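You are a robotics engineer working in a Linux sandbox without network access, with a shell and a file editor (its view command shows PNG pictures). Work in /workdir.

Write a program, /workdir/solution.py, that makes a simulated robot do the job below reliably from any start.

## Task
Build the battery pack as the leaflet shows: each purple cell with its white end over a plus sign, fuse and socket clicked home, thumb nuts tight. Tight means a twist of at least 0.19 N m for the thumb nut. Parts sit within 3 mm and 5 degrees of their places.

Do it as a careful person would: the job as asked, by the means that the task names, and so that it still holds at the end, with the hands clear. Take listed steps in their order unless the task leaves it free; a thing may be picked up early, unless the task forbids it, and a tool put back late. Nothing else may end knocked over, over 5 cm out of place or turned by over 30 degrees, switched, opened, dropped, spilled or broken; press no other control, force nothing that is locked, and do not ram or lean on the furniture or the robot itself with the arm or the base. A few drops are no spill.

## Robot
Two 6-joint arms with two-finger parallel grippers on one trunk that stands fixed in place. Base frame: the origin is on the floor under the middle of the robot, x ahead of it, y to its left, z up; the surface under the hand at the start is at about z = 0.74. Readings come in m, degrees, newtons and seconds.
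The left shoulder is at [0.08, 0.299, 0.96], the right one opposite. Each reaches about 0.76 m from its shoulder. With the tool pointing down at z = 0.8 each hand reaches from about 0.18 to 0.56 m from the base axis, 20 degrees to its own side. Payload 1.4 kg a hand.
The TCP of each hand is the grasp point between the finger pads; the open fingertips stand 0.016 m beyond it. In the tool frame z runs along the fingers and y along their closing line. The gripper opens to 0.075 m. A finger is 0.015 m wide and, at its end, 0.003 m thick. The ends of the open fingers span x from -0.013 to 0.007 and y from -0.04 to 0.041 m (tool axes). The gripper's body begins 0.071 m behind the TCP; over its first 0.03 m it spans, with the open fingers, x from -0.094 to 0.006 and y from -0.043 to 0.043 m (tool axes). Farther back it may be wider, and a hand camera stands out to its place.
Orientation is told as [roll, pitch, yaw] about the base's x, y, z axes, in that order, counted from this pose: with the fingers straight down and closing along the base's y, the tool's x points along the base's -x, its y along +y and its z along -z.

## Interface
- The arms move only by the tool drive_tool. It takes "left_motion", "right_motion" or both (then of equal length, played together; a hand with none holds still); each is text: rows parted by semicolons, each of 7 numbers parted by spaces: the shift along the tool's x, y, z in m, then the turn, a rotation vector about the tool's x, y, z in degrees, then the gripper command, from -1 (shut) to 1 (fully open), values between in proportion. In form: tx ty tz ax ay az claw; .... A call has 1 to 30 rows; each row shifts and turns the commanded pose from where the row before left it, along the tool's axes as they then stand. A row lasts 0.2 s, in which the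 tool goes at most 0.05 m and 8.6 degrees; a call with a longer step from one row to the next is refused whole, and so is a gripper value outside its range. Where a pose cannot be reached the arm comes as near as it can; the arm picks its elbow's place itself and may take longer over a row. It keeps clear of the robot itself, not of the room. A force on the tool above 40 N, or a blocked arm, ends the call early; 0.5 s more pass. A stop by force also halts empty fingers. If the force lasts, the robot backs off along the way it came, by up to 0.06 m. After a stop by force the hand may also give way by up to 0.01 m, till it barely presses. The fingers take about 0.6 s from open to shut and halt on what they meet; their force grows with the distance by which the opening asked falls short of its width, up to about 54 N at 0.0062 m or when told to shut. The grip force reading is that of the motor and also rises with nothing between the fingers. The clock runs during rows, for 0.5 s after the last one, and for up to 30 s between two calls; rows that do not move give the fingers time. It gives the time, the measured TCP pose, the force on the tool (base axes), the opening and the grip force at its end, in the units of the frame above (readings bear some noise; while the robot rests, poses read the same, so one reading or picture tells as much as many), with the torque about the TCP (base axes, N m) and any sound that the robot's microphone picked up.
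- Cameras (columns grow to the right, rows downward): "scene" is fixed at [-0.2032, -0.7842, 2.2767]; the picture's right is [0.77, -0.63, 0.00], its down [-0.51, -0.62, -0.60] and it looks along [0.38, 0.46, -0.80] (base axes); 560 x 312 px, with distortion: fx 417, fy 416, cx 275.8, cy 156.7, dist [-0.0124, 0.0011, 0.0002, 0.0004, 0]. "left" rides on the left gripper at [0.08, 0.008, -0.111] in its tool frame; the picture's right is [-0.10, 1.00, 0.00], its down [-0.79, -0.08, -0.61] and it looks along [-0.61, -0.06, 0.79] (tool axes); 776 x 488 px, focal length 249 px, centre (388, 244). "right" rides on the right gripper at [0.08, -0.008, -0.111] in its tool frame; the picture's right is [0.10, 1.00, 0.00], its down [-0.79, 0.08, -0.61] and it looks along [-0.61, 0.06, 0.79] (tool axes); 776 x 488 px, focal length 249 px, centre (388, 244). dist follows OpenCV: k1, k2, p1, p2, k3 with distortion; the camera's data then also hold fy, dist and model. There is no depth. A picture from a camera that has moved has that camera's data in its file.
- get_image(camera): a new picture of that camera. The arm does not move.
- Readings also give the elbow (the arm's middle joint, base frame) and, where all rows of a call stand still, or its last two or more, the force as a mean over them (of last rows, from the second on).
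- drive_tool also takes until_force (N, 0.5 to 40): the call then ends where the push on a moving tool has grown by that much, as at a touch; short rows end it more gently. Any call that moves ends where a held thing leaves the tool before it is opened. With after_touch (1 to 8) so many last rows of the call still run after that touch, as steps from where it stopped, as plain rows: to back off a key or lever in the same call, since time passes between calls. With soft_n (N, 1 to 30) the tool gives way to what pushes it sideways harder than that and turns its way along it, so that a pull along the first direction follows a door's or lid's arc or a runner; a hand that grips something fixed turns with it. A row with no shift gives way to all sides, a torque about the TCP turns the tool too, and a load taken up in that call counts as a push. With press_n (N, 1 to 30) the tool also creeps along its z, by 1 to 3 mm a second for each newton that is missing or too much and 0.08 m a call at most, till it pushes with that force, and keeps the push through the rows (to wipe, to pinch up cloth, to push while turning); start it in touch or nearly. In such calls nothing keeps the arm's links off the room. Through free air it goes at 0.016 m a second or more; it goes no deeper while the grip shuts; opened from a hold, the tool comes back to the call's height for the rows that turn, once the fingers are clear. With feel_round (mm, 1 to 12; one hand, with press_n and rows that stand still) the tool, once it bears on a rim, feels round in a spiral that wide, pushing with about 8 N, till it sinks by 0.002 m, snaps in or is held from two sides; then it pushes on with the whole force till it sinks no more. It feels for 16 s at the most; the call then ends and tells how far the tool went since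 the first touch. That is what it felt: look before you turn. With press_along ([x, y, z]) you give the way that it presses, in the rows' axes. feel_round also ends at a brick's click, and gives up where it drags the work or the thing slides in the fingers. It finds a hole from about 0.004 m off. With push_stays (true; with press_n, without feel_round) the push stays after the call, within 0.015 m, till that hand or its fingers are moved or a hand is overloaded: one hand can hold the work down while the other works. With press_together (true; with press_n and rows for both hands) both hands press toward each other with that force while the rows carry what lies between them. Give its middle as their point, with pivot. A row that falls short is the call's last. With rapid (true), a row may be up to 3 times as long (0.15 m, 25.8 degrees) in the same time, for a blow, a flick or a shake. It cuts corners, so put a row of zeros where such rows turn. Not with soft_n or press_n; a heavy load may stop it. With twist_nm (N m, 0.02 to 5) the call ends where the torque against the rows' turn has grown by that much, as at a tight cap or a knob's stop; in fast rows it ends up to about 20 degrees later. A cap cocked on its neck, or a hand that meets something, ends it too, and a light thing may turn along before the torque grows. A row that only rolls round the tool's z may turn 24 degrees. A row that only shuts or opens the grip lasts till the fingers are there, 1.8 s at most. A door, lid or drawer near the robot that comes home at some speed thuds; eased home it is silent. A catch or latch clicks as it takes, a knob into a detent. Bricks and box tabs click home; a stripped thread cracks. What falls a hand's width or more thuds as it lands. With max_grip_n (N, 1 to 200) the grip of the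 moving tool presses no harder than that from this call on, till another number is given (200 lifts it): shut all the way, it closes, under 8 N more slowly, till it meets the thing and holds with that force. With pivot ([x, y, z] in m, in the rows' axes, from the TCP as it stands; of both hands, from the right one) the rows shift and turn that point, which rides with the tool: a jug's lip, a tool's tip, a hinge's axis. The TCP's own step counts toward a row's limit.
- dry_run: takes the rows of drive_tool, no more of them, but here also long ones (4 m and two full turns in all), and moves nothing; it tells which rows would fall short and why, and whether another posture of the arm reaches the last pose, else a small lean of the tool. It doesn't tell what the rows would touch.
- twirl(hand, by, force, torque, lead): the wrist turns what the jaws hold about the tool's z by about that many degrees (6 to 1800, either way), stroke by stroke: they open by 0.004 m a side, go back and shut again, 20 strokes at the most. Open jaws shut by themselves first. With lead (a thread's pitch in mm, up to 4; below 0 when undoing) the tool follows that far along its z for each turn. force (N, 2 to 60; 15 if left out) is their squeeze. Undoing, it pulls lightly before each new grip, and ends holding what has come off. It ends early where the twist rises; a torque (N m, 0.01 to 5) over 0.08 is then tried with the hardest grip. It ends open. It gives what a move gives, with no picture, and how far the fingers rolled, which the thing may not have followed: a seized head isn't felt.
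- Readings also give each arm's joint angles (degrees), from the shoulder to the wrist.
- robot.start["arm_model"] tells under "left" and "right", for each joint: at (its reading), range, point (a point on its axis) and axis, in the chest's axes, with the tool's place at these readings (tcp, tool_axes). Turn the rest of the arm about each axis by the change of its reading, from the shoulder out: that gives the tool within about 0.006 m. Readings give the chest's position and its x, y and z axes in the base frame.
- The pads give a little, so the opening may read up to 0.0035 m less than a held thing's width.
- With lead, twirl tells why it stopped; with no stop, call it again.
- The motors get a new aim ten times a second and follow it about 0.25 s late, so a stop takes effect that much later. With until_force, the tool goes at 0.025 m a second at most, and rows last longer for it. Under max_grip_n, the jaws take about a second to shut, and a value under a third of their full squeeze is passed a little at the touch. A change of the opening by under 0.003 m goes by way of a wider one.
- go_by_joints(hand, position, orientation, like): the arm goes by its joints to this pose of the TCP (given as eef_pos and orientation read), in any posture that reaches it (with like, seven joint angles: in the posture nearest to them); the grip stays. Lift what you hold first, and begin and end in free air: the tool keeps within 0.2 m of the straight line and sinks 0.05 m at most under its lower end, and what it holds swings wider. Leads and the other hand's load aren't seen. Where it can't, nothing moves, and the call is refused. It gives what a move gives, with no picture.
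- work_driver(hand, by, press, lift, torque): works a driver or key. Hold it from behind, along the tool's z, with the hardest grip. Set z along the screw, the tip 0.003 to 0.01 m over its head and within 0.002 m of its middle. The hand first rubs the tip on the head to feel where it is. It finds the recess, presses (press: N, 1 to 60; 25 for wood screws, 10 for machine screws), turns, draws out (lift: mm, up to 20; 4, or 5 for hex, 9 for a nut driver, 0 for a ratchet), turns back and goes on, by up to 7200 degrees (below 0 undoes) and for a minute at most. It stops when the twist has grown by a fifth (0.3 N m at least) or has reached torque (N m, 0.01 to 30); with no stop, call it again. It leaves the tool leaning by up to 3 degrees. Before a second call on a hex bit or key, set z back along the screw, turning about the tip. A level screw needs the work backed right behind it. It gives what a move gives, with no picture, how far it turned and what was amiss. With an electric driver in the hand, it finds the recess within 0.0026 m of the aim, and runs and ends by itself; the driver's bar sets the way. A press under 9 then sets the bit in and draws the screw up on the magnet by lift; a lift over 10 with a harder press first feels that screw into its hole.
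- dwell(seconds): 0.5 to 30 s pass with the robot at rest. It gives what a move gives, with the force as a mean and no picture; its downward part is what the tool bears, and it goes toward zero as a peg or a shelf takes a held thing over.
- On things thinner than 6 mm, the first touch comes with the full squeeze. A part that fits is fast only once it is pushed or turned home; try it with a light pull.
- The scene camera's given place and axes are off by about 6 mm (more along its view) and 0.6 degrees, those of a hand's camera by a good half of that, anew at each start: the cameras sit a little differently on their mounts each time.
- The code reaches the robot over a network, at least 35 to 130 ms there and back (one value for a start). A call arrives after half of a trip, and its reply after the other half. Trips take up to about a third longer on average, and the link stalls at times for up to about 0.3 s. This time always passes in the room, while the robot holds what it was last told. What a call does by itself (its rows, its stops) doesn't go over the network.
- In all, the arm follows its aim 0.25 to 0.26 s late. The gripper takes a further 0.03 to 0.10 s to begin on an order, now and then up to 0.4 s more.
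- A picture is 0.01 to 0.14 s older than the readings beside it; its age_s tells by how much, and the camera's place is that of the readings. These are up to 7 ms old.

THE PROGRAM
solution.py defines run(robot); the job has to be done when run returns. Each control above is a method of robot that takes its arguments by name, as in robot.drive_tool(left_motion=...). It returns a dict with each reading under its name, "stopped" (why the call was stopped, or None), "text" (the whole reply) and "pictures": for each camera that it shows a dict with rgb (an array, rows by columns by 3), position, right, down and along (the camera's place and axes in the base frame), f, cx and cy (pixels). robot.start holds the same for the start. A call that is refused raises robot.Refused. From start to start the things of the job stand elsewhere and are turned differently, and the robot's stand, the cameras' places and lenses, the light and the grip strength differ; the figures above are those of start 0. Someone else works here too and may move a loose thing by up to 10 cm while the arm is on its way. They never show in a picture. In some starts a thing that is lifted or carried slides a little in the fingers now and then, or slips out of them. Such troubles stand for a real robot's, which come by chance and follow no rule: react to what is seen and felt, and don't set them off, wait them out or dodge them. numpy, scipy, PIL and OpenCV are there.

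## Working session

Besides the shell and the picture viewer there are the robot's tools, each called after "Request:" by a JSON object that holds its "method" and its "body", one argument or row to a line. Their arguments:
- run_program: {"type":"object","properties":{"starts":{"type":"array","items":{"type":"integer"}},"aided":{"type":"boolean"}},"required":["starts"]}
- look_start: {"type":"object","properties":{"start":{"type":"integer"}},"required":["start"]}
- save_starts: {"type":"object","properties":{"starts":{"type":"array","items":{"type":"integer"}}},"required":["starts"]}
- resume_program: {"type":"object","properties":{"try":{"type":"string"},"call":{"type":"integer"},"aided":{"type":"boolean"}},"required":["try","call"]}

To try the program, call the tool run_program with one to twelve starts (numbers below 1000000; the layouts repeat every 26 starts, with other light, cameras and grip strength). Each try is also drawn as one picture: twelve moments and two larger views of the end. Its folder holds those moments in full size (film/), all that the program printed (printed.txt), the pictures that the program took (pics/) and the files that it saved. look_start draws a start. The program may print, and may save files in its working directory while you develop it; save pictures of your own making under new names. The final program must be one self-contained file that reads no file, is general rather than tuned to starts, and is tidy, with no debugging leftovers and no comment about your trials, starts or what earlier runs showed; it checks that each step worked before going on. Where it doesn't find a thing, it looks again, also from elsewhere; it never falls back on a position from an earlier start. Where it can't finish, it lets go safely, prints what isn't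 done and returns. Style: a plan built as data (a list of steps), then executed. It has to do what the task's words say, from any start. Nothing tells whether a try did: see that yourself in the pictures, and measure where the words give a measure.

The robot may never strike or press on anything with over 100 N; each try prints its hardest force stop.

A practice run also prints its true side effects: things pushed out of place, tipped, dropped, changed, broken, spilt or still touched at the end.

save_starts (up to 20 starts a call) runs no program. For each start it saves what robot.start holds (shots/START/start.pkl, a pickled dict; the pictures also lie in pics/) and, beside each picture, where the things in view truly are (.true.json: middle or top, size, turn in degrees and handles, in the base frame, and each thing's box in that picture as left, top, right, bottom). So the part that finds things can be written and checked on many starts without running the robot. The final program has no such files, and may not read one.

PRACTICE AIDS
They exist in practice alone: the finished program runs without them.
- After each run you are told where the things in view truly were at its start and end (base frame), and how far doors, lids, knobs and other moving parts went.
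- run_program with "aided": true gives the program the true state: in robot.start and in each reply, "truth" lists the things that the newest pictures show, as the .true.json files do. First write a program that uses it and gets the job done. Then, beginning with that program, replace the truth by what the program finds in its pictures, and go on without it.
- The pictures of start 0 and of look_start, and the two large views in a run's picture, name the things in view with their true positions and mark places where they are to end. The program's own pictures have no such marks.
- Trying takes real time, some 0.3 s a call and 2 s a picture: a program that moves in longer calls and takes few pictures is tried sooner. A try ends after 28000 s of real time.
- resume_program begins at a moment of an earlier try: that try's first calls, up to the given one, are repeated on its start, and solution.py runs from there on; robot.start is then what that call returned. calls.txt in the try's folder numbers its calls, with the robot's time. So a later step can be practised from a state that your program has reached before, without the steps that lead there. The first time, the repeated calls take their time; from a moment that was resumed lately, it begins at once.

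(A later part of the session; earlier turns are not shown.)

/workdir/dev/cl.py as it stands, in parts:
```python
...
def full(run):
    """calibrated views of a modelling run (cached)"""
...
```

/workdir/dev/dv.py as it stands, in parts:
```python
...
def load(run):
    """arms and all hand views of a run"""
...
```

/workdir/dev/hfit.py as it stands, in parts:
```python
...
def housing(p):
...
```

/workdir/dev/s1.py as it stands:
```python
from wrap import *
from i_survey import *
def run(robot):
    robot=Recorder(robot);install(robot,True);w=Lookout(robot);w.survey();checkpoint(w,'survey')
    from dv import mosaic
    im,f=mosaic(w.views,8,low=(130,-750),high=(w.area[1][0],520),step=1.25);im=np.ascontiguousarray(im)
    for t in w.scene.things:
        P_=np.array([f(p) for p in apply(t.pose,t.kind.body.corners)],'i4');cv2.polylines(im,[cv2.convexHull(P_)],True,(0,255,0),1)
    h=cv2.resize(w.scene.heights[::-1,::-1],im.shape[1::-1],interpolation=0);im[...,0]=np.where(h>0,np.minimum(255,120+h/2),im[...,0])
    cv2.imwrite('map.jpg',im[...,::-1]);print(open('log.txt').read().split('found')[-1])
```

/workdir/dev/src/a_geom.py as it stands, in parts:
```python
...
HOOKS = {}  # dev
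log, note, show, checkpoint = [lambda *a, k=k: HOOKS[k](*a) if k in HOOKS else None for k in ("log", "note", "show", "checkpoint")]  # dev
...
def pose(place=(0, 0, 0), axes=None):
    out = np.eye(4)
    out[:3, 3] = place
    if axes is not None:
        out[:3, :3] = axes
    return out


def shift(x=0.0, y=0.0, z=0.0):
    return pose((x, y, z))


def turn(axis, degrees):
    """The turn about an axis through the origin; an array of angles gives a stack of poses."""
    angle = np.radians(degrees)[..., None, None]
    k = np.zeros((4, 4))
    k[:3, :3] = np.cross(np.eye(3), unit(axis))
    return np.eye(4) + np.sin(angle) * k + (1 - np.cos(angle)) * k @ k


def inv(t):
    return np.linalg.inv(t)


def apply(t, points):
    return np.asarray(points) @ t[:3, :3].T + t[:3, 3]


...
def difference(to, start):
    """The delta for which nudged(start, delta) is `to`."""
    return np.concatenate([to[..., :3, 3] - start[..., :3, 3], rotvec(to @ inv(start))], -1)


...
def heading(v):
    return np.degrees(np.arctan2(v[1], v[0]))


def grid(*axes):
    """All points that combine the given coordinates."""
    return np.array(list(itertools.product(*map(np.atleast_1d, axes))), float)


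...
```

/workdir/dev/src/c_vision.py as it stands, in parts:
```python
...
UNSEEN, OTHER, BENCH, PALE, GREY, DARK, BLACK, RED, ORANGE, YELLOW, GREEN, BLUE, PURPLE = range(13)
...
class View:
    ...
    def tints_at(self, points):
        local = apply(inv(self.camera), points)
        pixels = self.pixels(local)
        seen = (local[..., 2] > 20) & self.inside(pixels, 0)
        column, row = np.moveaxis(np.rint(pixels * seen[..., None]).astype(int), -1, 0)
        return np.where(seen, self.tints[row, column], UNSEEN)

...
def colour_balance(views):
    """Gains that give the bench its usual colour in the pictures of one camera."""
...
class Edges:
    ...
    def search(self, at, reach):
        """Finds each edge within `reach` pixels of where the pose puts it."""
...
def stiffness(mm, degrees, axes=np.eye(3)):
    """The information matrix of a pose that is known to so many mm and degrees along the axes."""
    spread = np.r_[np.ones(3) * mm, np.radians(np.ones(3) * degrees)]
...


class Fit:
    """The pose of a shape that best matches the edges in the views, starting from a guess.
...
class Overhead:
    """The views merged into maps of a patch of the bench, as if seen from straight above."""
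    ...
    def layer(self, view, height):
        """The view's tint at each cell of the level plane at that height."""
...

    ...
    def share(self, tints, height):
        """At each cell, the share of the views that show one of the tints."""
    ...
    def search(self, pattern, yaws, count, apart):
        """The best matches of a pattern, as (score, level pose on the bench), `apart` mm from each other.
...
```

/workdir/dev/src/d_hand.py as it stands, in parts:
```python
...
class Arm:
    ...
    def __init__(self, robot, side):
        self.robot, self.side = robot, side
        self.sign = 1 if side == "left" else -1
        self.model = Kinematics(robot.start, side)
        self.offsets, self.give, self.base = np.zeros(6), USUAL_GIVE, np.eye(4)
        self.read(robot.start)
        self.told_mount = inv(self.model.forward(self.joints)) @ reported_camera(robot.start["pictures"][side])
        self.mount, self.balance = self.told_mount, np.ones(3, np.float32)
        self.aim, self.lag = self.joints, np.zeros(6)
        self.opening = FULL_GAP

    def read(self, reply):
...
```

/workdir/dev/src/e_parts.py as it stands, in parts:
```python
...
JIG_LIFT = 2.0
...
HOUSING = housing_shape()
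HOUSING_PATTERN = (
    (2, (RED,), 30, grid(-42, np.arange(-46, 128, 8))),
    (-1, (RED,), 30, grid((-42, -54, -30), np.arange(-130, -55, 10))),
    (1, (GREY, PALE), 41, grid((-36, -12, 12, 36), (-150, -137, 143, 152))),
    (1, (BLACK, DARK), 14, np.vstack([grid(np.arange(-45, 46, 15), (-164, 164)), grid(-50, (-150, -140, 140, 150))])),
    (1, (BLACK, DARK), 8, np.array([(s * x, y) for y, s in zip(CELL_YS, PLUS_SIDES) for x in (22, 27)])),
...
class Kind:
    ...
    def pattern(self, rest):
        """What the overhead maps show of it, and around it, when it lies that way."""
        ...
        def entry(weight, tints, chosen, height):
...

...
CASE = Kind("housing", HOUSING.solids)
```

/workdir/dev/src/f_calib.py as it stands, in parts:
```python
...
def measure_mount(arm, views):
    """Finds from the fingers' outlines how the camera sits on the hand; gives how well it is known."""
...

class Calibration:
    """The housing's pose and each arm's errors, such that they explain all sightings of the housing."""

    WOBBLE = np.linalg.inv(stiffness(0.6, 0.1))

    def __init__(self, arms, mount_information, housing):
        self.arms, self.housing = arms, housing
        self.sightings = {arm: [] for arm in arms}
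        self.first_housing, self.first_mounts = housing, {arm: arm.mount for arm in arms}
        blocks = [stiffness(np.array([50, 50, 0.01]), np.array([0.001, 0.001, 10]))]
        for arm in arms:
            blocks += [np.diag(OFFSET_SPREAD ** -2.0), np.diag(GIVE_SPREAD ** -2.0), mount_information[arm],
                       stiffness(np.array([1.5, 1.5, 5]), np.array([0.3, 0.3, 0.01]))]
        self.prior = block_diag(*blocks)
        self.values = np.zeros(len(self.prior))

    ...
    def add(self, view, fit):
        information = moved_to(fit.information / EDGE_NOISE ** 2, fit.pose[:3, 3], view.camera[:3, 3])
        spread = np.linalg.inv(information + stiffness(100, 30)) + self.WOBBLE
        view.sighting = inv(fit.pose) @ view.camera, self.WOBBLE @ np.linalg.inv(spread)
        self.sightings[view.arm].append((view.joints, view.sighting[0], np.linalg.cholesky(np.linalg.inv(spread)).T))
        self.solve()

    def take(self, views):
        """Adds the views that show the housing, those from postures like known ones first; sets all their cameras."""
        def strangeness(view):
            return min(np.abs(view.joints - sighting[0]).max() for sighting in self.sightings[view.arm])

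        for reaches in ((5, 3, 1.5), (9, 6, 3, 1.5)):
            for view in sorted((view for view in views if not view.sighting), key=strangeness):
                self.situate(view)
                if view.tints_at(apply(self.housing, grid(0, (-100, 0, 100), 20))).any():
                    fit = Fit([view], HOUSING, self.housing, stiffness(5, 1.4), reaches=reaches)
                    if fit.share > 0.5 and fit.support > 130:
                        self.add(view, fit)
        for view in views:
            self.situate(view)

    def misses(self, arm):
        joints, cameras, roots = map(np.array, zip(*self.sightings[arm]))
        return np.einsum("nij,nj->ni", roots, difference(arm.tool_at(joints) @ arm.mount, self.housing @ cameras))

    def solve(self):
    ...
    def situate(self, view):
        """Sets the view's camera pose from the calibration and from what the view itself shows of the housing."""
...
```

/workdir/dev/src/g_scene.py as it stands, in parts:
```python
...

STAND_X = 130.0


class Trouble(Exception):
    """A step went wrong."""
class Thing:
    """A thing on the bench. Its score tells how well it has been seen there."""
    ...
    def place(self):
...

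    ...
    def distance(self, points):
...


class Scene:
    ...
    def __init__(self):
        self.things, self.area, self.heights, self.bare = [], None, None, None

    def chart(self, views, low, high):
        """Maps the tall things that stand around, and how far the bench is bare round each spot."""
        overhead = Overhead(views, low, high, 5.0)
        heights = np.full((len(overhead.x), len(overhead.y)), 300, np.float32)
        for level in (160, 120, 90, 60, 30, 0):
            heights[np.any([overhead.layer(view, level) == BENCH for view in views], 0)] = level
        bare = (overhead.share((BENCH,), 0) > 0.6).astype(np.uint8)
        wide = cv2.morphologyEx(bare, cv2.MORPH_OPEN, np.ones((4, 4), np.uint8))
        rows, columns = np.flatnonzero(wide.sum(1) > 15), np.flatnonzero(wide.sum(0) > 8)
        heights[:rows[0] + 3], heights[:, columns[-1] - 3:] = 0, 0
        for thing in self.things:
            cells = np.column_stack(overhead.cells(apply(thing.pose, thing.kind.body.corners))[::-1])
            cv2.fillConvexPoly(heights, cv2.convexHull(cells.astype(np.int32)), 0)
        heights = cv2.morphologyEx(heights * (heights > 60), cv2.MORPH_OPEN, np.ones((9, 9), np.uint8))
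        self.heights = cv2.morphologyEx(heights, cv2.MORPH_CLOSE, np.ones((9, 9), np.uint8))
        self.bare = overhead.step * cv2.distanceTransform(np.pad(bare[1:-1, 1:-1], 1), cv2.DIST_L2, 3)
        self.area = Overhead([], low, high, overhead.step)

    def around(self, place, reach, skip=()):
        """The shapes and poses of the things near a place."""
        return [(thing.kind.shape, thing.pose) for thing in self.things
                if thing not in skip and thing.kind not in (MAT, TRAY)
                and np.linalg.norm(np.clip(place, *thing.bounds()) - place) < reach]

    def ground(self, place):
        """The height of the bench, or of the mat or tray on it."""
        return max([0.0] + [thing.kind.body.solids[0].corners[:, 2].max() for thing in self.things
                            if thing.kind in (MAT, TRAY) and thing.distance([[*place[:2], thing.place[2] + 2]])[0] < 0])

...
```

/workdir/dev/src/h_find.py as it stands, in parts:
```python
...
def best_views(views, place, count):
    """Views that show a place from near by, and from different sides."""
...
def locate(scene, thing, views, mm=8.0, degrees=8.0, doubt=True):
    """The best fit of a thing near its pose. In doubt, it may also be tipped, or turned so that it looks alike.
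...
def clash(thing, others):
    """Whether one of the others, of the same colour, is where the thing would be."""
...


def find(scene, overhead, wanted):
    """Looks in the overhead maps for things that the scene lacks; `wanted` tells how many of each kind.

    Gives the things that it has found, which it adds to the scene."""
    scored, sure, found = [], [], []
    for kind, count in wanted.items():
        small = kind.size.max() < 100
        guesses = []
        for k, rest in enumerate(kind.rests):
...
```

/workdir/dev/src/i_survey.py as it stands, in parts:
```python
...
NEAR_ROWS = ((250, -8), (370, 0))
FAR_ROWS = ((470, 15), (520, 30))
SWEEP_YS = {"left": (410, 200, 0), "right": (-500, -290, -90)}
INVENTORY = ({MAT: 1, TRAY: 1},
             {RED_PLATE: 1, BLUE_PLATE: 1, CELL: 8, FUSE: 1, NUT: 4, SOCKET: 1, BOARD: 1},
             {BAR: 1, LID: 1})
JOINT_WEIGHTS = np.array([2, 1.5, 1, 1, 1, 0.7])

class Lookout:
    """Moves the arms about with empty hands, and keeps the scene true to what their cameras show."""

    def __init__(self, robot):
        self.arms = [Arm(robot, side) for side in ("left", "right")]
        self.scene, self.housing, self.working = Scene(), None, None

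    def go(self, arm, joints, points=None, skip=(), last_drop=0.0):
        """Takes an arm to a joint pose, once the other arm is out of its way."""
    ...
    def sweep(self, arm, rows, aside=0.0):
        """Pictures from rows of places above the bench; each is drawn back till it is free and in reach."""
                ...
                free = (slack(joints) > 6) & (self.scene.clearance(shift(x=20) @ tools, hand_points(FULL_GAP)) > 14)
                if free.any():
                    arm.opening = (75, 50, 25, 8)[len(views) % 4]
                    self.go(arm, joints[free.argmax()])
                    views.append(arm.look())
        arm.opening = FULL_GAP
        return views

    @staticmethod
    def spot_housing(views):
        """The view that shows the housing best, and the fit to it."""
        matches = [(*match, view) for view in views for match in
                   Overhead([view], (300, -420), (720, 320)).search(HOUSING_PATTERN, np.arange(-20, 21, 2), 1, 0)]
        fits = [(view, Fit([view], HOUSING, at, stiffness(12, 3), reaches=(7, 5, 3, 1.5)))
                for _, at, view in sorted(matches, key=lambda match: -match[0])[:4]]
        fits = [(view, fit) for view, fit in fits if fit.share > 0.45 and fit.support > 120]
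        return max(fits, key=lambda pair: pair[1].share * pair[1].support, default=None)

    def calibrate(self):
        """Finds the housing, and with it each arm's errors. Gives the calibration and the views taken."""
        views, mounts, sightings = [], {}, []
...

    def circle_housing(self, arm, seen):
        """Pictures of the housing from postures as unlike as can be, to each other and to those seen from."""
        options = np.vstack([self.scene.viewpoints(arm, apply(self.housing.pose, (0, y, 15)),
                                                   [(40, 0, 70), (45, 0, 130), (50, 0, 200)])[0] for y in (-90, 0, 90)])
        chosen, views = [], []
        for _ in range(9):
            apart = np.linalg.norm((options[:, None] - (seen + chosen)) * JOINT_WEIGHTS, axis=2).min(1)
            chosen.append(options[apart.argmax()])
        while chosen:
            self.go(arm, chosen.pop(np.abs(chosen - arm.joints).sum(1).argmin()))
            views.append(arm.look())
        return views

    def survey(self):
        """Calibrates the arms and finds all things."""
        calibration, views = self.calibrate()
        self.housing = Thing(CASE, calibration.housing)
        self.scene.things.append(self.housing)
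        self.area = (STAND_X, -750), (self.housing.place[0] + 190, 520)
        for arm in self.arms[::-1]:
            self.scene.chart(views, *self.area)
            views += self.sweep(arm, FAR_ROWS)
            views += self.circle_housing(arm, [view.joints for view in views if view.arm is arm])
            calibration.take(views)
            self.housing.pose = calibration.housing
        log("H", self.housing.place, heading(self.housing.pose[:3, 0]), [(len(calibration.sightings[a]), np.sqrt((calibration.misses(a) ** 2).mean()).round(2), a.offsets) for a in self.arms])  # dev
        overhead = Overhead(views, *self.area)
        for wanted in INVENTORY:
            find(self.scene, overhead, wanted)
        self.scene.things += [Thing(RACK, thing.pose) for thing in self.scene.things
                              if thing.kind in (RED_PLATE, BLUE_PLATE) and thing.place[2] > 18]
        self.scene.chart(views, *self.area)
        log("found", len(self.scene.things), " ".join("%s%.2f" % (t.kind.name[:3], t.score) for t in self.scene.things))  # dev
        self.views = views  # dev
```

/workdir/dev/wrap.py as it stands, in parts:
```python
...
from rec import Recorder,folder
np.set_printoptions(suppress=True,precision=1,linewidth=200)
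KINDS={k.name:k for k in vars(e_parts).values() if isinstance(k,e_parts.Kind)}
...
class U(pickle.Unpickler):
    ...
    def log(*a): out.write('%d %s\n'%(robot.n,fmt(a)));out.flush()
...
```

View /workdir/v/a.png

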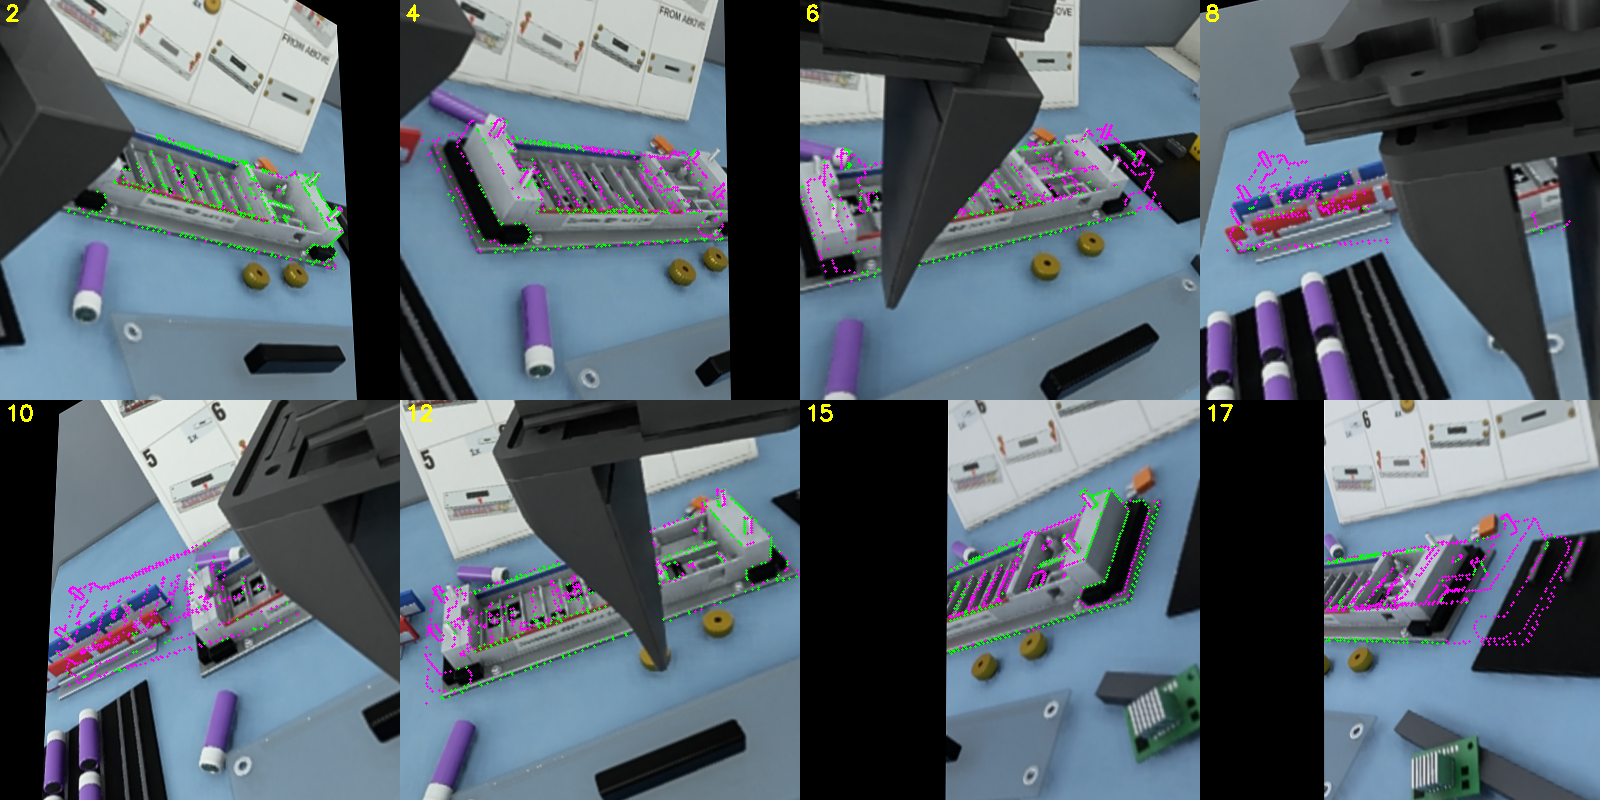

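```bash
cd /workdir/dev; python - <<'E'
p='/workdir/dev/src/f_calib.py';s=open(p).read()
a=s.index('    def take(self, views):');b=s.index('    def misses(self, arm):')
s=s[:a]+'''    def take(self, views):
        """Adds the views that show the housing, those from postures like known ones first; sets all their cameras."""
        def strangeness(view):
            return min(np.abs(view.joints - sighting[0]).max() for sighting in self.sightings[view.arm])

        for _ in range(2):
            waiting = [view for view in views if not view.sighting]
            while waiting:
                view = waiting.pop(np.argmin([strangeness(view) for view in waiting]))
                self.situate(view)
                if (view.tints_at(apply(self.housing, grid(0, range(-150, 151, 50), 20))) != UNSEEN).sum() > 1:
                    fit = fit_housing(view, self.housing, view.arm.sharpness * 0.85)
                    note("   take", view.arm.side, fit.share, fit.count, difference(fit.pose, self.housing) * [1, 1, 1, 57, 57, 57])  # dev
                    if fit.share > view.arm.sharpness * 0.8 and fit.support > 130:
                        self.add(view, fit)
        for view in views:
            self.situate(view)

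'''+s[b:]
s=s.replace('''class Calibration:''','''def fit_housing(view, guess, enough):
    """The housing's pose in one view. Its ribs repeat, so other guesses are tried till the fit is good enough."""
    fits = []
    for x, y in ((0, 0), (0, 11), (0, -11), (0, 24), (0, -24), (10, 0), (-10, 0)):
        fits.append(Fit([view], HOUSING, guess @ shift(x, y), stiffness(12, 3), reaches=(7, 4, 2.5, 1.5), most=450))
        if fits[-1].share > enough or fits[0].count < 250:
            break
    return max(fits, key=lambda fit: fit.share)


class Calibration:''')
s=s.replace('''        self.sightings[view.arm].append((view.joints, view.sighting[0], np.linalg.cholesky(np.linalg.inv(spread)).T))
''','''        self.sightings[view.arm].append((view.joints, view.sighting[0], np.linalg.cholesky(np.linalg.inv(spread)).T))
        self.shares[view.arm].append(fit.share)
        view.arm.sharpness = np.median(self.shares[view.arm])
''').replace('''        self.sightings = {arm: [] for arm in arms}
''','''        self.sightings, self.shares = {arm: [] for arm in arms}, {arm: [] for arm in arms}
''')
open(p,'w').write(s)
p='/workdir/dev/src/d_hand.py';s=open(p).read()
s=s.replace("self.mount, self.balance = self.told_mount, np.ones(3, np.float32)","self.mount, self.balance, self.sharpness = self.told_mount, np.ones(3, np.float32), 1.0")
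open(p,'w').write(s)
p='/workdir/dev/src/i_survey.py';s=open(p).read()
a=s.index('    @staticmethod\n    def spot_housing');b=s.index('    def circle_housing')
s=s[:a]+'''    def first_look(self, arm):
        """An arm's first pictures. Gives them, how well its camera's seat is known, and its best sight of the housing."""
        views = self.sweep(arm, NEAR_ROWS)
        arm.balance, information = colour_balance(views), measure_mount(arm, views)
        for view in views:
            arm.situate(view)
        for aside in (0, -70 * arm.sign, 70 * arm.sign):
            self.scene.chart(views, *WHOLE_BENCH)
            views += self.sweep(arm, FAR_ROWS, aside)
            sighting = spot_housing(views)
            if sighting:
                return views, information, sighting
        raise Trouble("the housing was not found")

'''+s[b:]
s=s.replace('''class Lookout:''','''def spot_housing(views):
    """The view that shows the housing best, and the fit to it."""
    matches = [(*match, view) for view in views for match in
               Overhead([view], (300, -420), (720, 320)).search(HOUSING_PATTERN, np.arange(-20, 21, 2), 1, 0)]
    fits = [(view, fit_housing(view, at, 0.75)) for _, at, view in sorted(matches, key=lambda match: -match[0])[:3]]
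    note("   spot", [(round(f.share, 2), f.count, f.pose[:3, 3].round()) for v, f in fits])  # dev
    fits = [(view, fit) for view, fit in fits if fit.share > 0.5 and fit.support > 150]
    return max(fits, key=lambda pair: pair[1].share * pair[1].support, default=None)


class Lookout:''')
s=s.replace('INVENTORY = (','WHOLE_BENCH = (STAND_X, -750), (780, 520)\nINVENTORY = (')
a=s.index('        calibration, views = self.calibrate()');b=s.index('        log("H"')
s=s[:a]+'''        views, mounts, sightings = zip(*map(self.first_look, self.arms))
        views, first = sum(views, []), sightings[0][1].pose
        calibration = Calibration(self.arms, dict(zip(self.arms, mounts)),
                                  shift(*first[:2, 3], JIG_LIFT) @ turn(Z, heading(first[:3, 0])))
        for view, fit in sightings:
            calibration.add(view, fit)
        calibration.take(views)
        self.housing = Thing(CASE, calibration.housing)
        self.scene.things.append(self.housing)
        self.area = WHOLE_BENCH[0], (self.housing.place[0] + 190, WHOLE_BENCH[1][1])
        self.scene.chart(views, *self.area)
        for arm in self.arms[::-1]:
            views += self.circle_housing(arm, [view.joints for view in views if view.arm is arm])
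        calibration.take(views)
        self.housing.pose = calibration.housing
'''+s[b:]
s=s.replace("a.offsets) for a in self.arms])","round(a.sharpness, 2)) for a in self.arms])")
open(p,'w').write(s)
E
cat > b2.py <<'E'
from wrap import *
from dv import load
from i_survey import *
np.set_printoptions(legacy='1.25')
for run in sys.argv[1:]:
    if run=='v': a_geom.HOOKS['note']=print;continue
    arms,V=load(run);t=time.time();A=list(arms.values());S=[];M={}
    for a in A:
        own=[v for v in V if v.arm is a][:12];M[a]=measure_mount(a,own[:6])
        for v in own: a.situate(v)
        S.append(spot_housing(own));print(run,'%.2f'%S[-1][1].share,S[-1][1].pose[:3,3],end=' ')
    first=S[0][1].pose;c=Calibration(A,M,shift(*first[:2,3],JIG_LIFT)@turn(Z,heading(first[:3,0])))
    for v,f in S: c.add(v,f)
    W=sum([[v for v in V if v.arm is a][:12] for a in A],[]);c.take(W);print([len(c.sightings[a]) for a in A],int(time.time()-t),end=' ')
    c.take(W+sum([[v for v in V if v.arm is a][12:21] for a in A],[]))
    print(c.housing[:3,3],[(len(c.sightings[a]),np.sqrt((c.misses(a)**2).mean()).round(2),round(a.sharpness,2)) for a in A],int(time.time()-t),flush=True)
E
export OMP_NUM_THREADS=1 OPENBLAS_NUM_THREADS=1; (python b2.py 015_start0 015_start2 015_start4 > /tmp/o1 &  python b2.py 016_start0 016_start1 016_start3 > /tmp/o2; wait; cat /tmp/o1 /tmp/o2)
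```

```text
015_start0 0.82 [561.9   26.09  -7.98] 015_start0 0.81 [566.46   8.74 -12.37] [11, 10] 17 [580.16  17.36   2.  ] [(20, 1.48, 0.8), (19, 1.17, 0.76)] 28
015_start2 0.66 [565.13  12.78  -5.99] 015_start2 0.70 [572.84  17.19  -4.46] [10, 9] 23 [571.79  14.71   2.  ] [(19, 1.21, 0.58), (17, 1.2, 0.63)] 40
015_start4 0.67 [ 580.17 -147.75   11.72] 015_start4 0.84 [ 567.57 -125.14   -3.53] [9, 10] 22 [ 568.43 -122.7     2.  ] [(17, 1.93, 0.58), (19, 1.24, 0.79)] 38
016_start0 0.84 [560.66  14.06  -7.92] 016_start0 0.79 [570.53   8.28 -11.94] [11, 10] 19 [579.83  16.04   2.  ] [(20, 1.06, 0.81), (19, 0.9, 0.76)] 34
016_start1 0.85 [560.74 -27.22 -11.51] 016_start1 0.83 [568.6  -34.11  -3.4 ] [10, 10] 14 [569.79 -41.69   2.  ] [(19, 1.14, 0.81), (19, 0.93, 0.74)] 26
016_start3 0.74 [469.96 -44.83  -0.97] 016_start3 0.80 [470.23 -30.99  -8.63] [10, 9] 20 [462.69 -30.01   2.  ] [(18, 1.29, 0.7), (17, 1.17, 0.77)] 37
```

```bash
cd /workdir/runs; grep -E ' (lid|bar|board) ' 016_start3/log.txt | head -30; cp 016_start3/map.jpg /workdir/v/a.jpg
```

```text
86    board 0.55 0.71 0.70 0.29 800 [ 315. -403.   24.]
86    board 0.45 0.33 0.34 0.32 800 [ 320. -406.   17.]
86    board 0.36 0.27 0.35 0.19 800 [ 310. -403.   23.]
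86    board 0.34 0.18 0.20 0.13 800 [ 303. -403.   21.]
86    board 0.32 0.18 0.24 0.21 800 [ 331. -446.   11.]
86    board 0.32 0.38 0.40 0.39 800 [ 316. -404.   18.]
86    bar 0.69 0.34 0.39 0.31 469 [138. 358.   7.]
86    bar 0.68 0.38 0.44 0.41 562 [138. 320.   7.]
86    bar 0.68 0.35 0.41 0.38 642 [138. 280.  11.]
86    bar 0.67 0.38 0.44 0.41 652 [138. 222.   8.]
86    bar 0.66 0.26 0.37 0.31 594 [137. 298.   8.]
86    bar 0.66 0.36 0.42 0.39 652 [138. 254.   9.]
86    bar 0.65 0.37 0.49 0.43 605 [139. 105.   8.]
86    lid 0.68 0.17 0.14 0.15 800 [ 383. -352.   24.]
86    lid 0.68 0.14 0.10 0.12 800 [ 384. -367.   21.]
86    lid 0.67 0.28 0.26 0.27 800 [ 385. -337.   20.]
86    lid 0.67 0.16 0.18 0.08 738 [ 385. -314.   16.]
86    lid 0.65 0.15 0.21 0.18 778 [ 385. -299.   22.]
86    lid 0.65 0.08 0.08 0.08 800 [ 422. -361.   28.]
86    lid 0.65 0.06 0.06 0.06 800 [ 418. -375.   27.]
```

View /workdir/runs/016_start3/map.jpg

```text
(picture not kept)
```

```bash
cd /workdir/dev; python - <<'E'
p='/workdir/dev/src/g_scene.py';s=open(p).read()
a=s.index('    def chart(self');b=s.index('    def around(self')
s=s[:a]+'''    def chart(self, views):
        """Maps the bench's edges, the tall things that stand around, and how far it is bare round each spot."""
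        def square(cells):
            return np.ones((cells, cells), np.uint8)

        overhead = Overhead(views, *WHOLE_BENCH, 5.0)
        heights = np.full((len(overhead.x), len(overhead.y)), 300, np.float32)
        for level, view in itertools.product((160, 120, 90, 60, 30, 0), views):
            bench = (overhead.layer(view, level) == BENCH).astype(np.uint8)
            heights[cv2.morphologyEx(bench, cv2.MORPH_OPEN, square(5)) > 0] = level
        bare = (overhead.share((BENCH,), 0) > 0.6).astype(np.uint8)
        wide = cv2.morphologyEx(bare, cv2.MORPH_OPEN, square(4))
        front, left = np.flatnonzero(wide.sum(1) > 15)[0], np.flatnonzero(wide.sum(0) > 8)[-1]
        heights[:front + 8], heights[:, left - 6:] = 0, 0
        for thing in self.things:
            cells = np.column_stack(overhead.cells(apply(thing.pose, thing.kind.body.corners))[::-1])
            cv2.fillConvexPoly(heights, cv2.convexHull(cells.astype(np.int32)), 0)
        heights = cv2.morphologyEx(heights * (heights > 60), cv2.MORPH_OPEN, square(11))
        self.heights = cv2.morphologyEx(heights, cv2.MORPH_CLOSE, square(9))
        self.bare = overhead.step * cv2.distanceTransform(np.pad(bare[1:-1, 1:-1], 1), cv2.DIST_L2, 3)
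        self.area, self.corner = Overhead([], *WHOLE_BENCH, overhead.step), (overhead.x[front], overhead.y[left])

'''+s[b:]
s=s.replace("STAND_X = 130.0\n","STAND_X = 130.0\nWHOLE_BENCH = (STAND_X, -750), (800, 520)\n").replace("self.things, self.area, self.heights, self.bare = [], None, None, None","self.things, self.area, self.corner, self.heights, self.bare = [], None, None, None, None")
s=s.replace('''    def ground(self, place):''','''    def on_bench(self, place):
        return place[0] > self.corner[0] and place[1] < self.corner[1] and not self.heights[self.area.cells(place)]

    def ground(self, place):''')
open(p,'w').write(s)
p='/workdir/dev/src/i_survey.py';s=open(p).read()
s=s.replace('WHOLE_BENCH = (STAND_X, -750), (780, 520)\n','').replace("self.scene.chart(views, *WHOLE_BENCH)","self.scene.chart(views)").replace("self.scene.chart(views, *self.area)","self.scene.chart(views)")
s=s.replace('''INVENTORY = ({MAT: 1, TRAY: 1},
             {RED_PLATE: 1, BLUE_PLATE: 1, CELL: 8, FUSE: 1, NUT: 4, SOCKET: 1, BOARD: 1},
             {BAR: 1, LID: 1})''','''INVENTORY = ({MAT: 1, TRAY: 1}, {BAR: 1, LID: 1},
             {RED_PLATE: 1, BLUE_PLATE: 1, CELL: 8, FUSE: 1, NUT: 4, SOCKET: 1, BOARD: 1})''')
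s=s.replace('''        for wanted in INVENTORY:
            find(self.scene, overhead, wanted)
''','''        for wanted in INVENTORY * 2:
            find(self.scene, overhead, wanted)
''').replace("self.area = WHOLE_BENCH[0], (self.housing.place[0] + 190, WHOLE_BENCH[1][1])","self.area = (self.scene.corner[0] - 40, WHOLE_BENCH[0][1]), (self.housing.place[0] + 190, self.scene.corner[1] + 40)")
open(p,'w').write(s)
p='/workdir/dev/src/h_find.py';s=open(p).read()
a=s.index('def find(')
s=s[:a]+'''def guesses(scene, overhead, kind, count):
    """Things of a kind as the overhead maps suggest them, the likeliest first."""
    small, rated = kind.size.max() < 100, []
    for k, rest in enumerate(kind.rests):
        yaws = np.arange(0, 360, 8 if small else 3)
        for match, at in overhead.search(kind.pattern(rest), yaws, count + (15 if small else 80), 16):
            if match > 0.3 and scene.on_bench(at[:3, 3]):
                mistakable = kind.tint in (BLACK, DARK) and any(
                    thing.kind in (MAT, TRAY, CASE) and thing.distance(at[None, :3, 3] + 3 * Z)[0] < 6
                    for thing in scene.things)
                rated.append((match - 0.25 * (k > 0) - 0.3 * mistakable, shift(z=scene.ground(at[:3, 3])) @ at @ rest))
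    return [Thing(kind, at) for _, at in sorted(rated, key=lambda entry: -entry[0])]


def find(scene, overhead, wanted):
    """Looks in the overhead maps for things that the scene lacks; `wanted` tells how many there are of each kind.

    Gives the things that it has found, which it adds to the scene."""
    def lacking(kind, more=()):
        return wanted[kind] - sum(thing.kind is kind for thing in (*scene.things, *more))

    scored, sure, found = [], [], []
    for kind in filter(lacking, wanted):
        tries = 2 * lacking(kind) + 5
        for thing in guesses(scene, overhead, kind, wanted[kind]):
            views = best_views(overhead.views, thing.place, 5)
            if tries and lacking(kind, sure) and views and not clash(thing, scene.things + sure):
                fit = locate(scene, thing, views)
                thing.pose, thing.score, tries = fit.pose, fit.score, tries - 1
                scored.append(thing)
                note("  ", kind.name, fit.share, fit.agreement, fit.score, fit.count, fit.pose[:3, 3].round())  # dev
                if fit.score > (0.7 if kind.size.max() < 100 else 0.55) and not clash(thing, sure):
                    sure.append(thing)
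    for thing in sorted(scored, key=lambda thing: -thing.score):
        if thing.score > 0.38 and lacking(thing.kind) and not clash(thing, scene.things):
            found.append(thing)
            scene.things.append(thing)
    return found
'''
open(p,'w').write(s)
p='/workdir/dev/s1.py';s=open(p).read()
s=s.replace("low=(130,-750),high=(w.area[1][0],520),step=1.25","low=(130,-750),high=(800,520),step=1.6").replace("print(open('log.txt').read().split('found')[-1])","print([l for l in open('log.txt') if ' H ' in l][0][:-1],open('log.txt').read().split('found')[-1][:-1])")
open(p,'w').write(s)
p='/workdir/dev/wrap.py';s=open(p).read()
s=s.replace("linewidth=200)","linewidth=200,legacy='1.25')");open(p,'w').write(s)
E
python -c "import s1"
```

```text
(no output)
```

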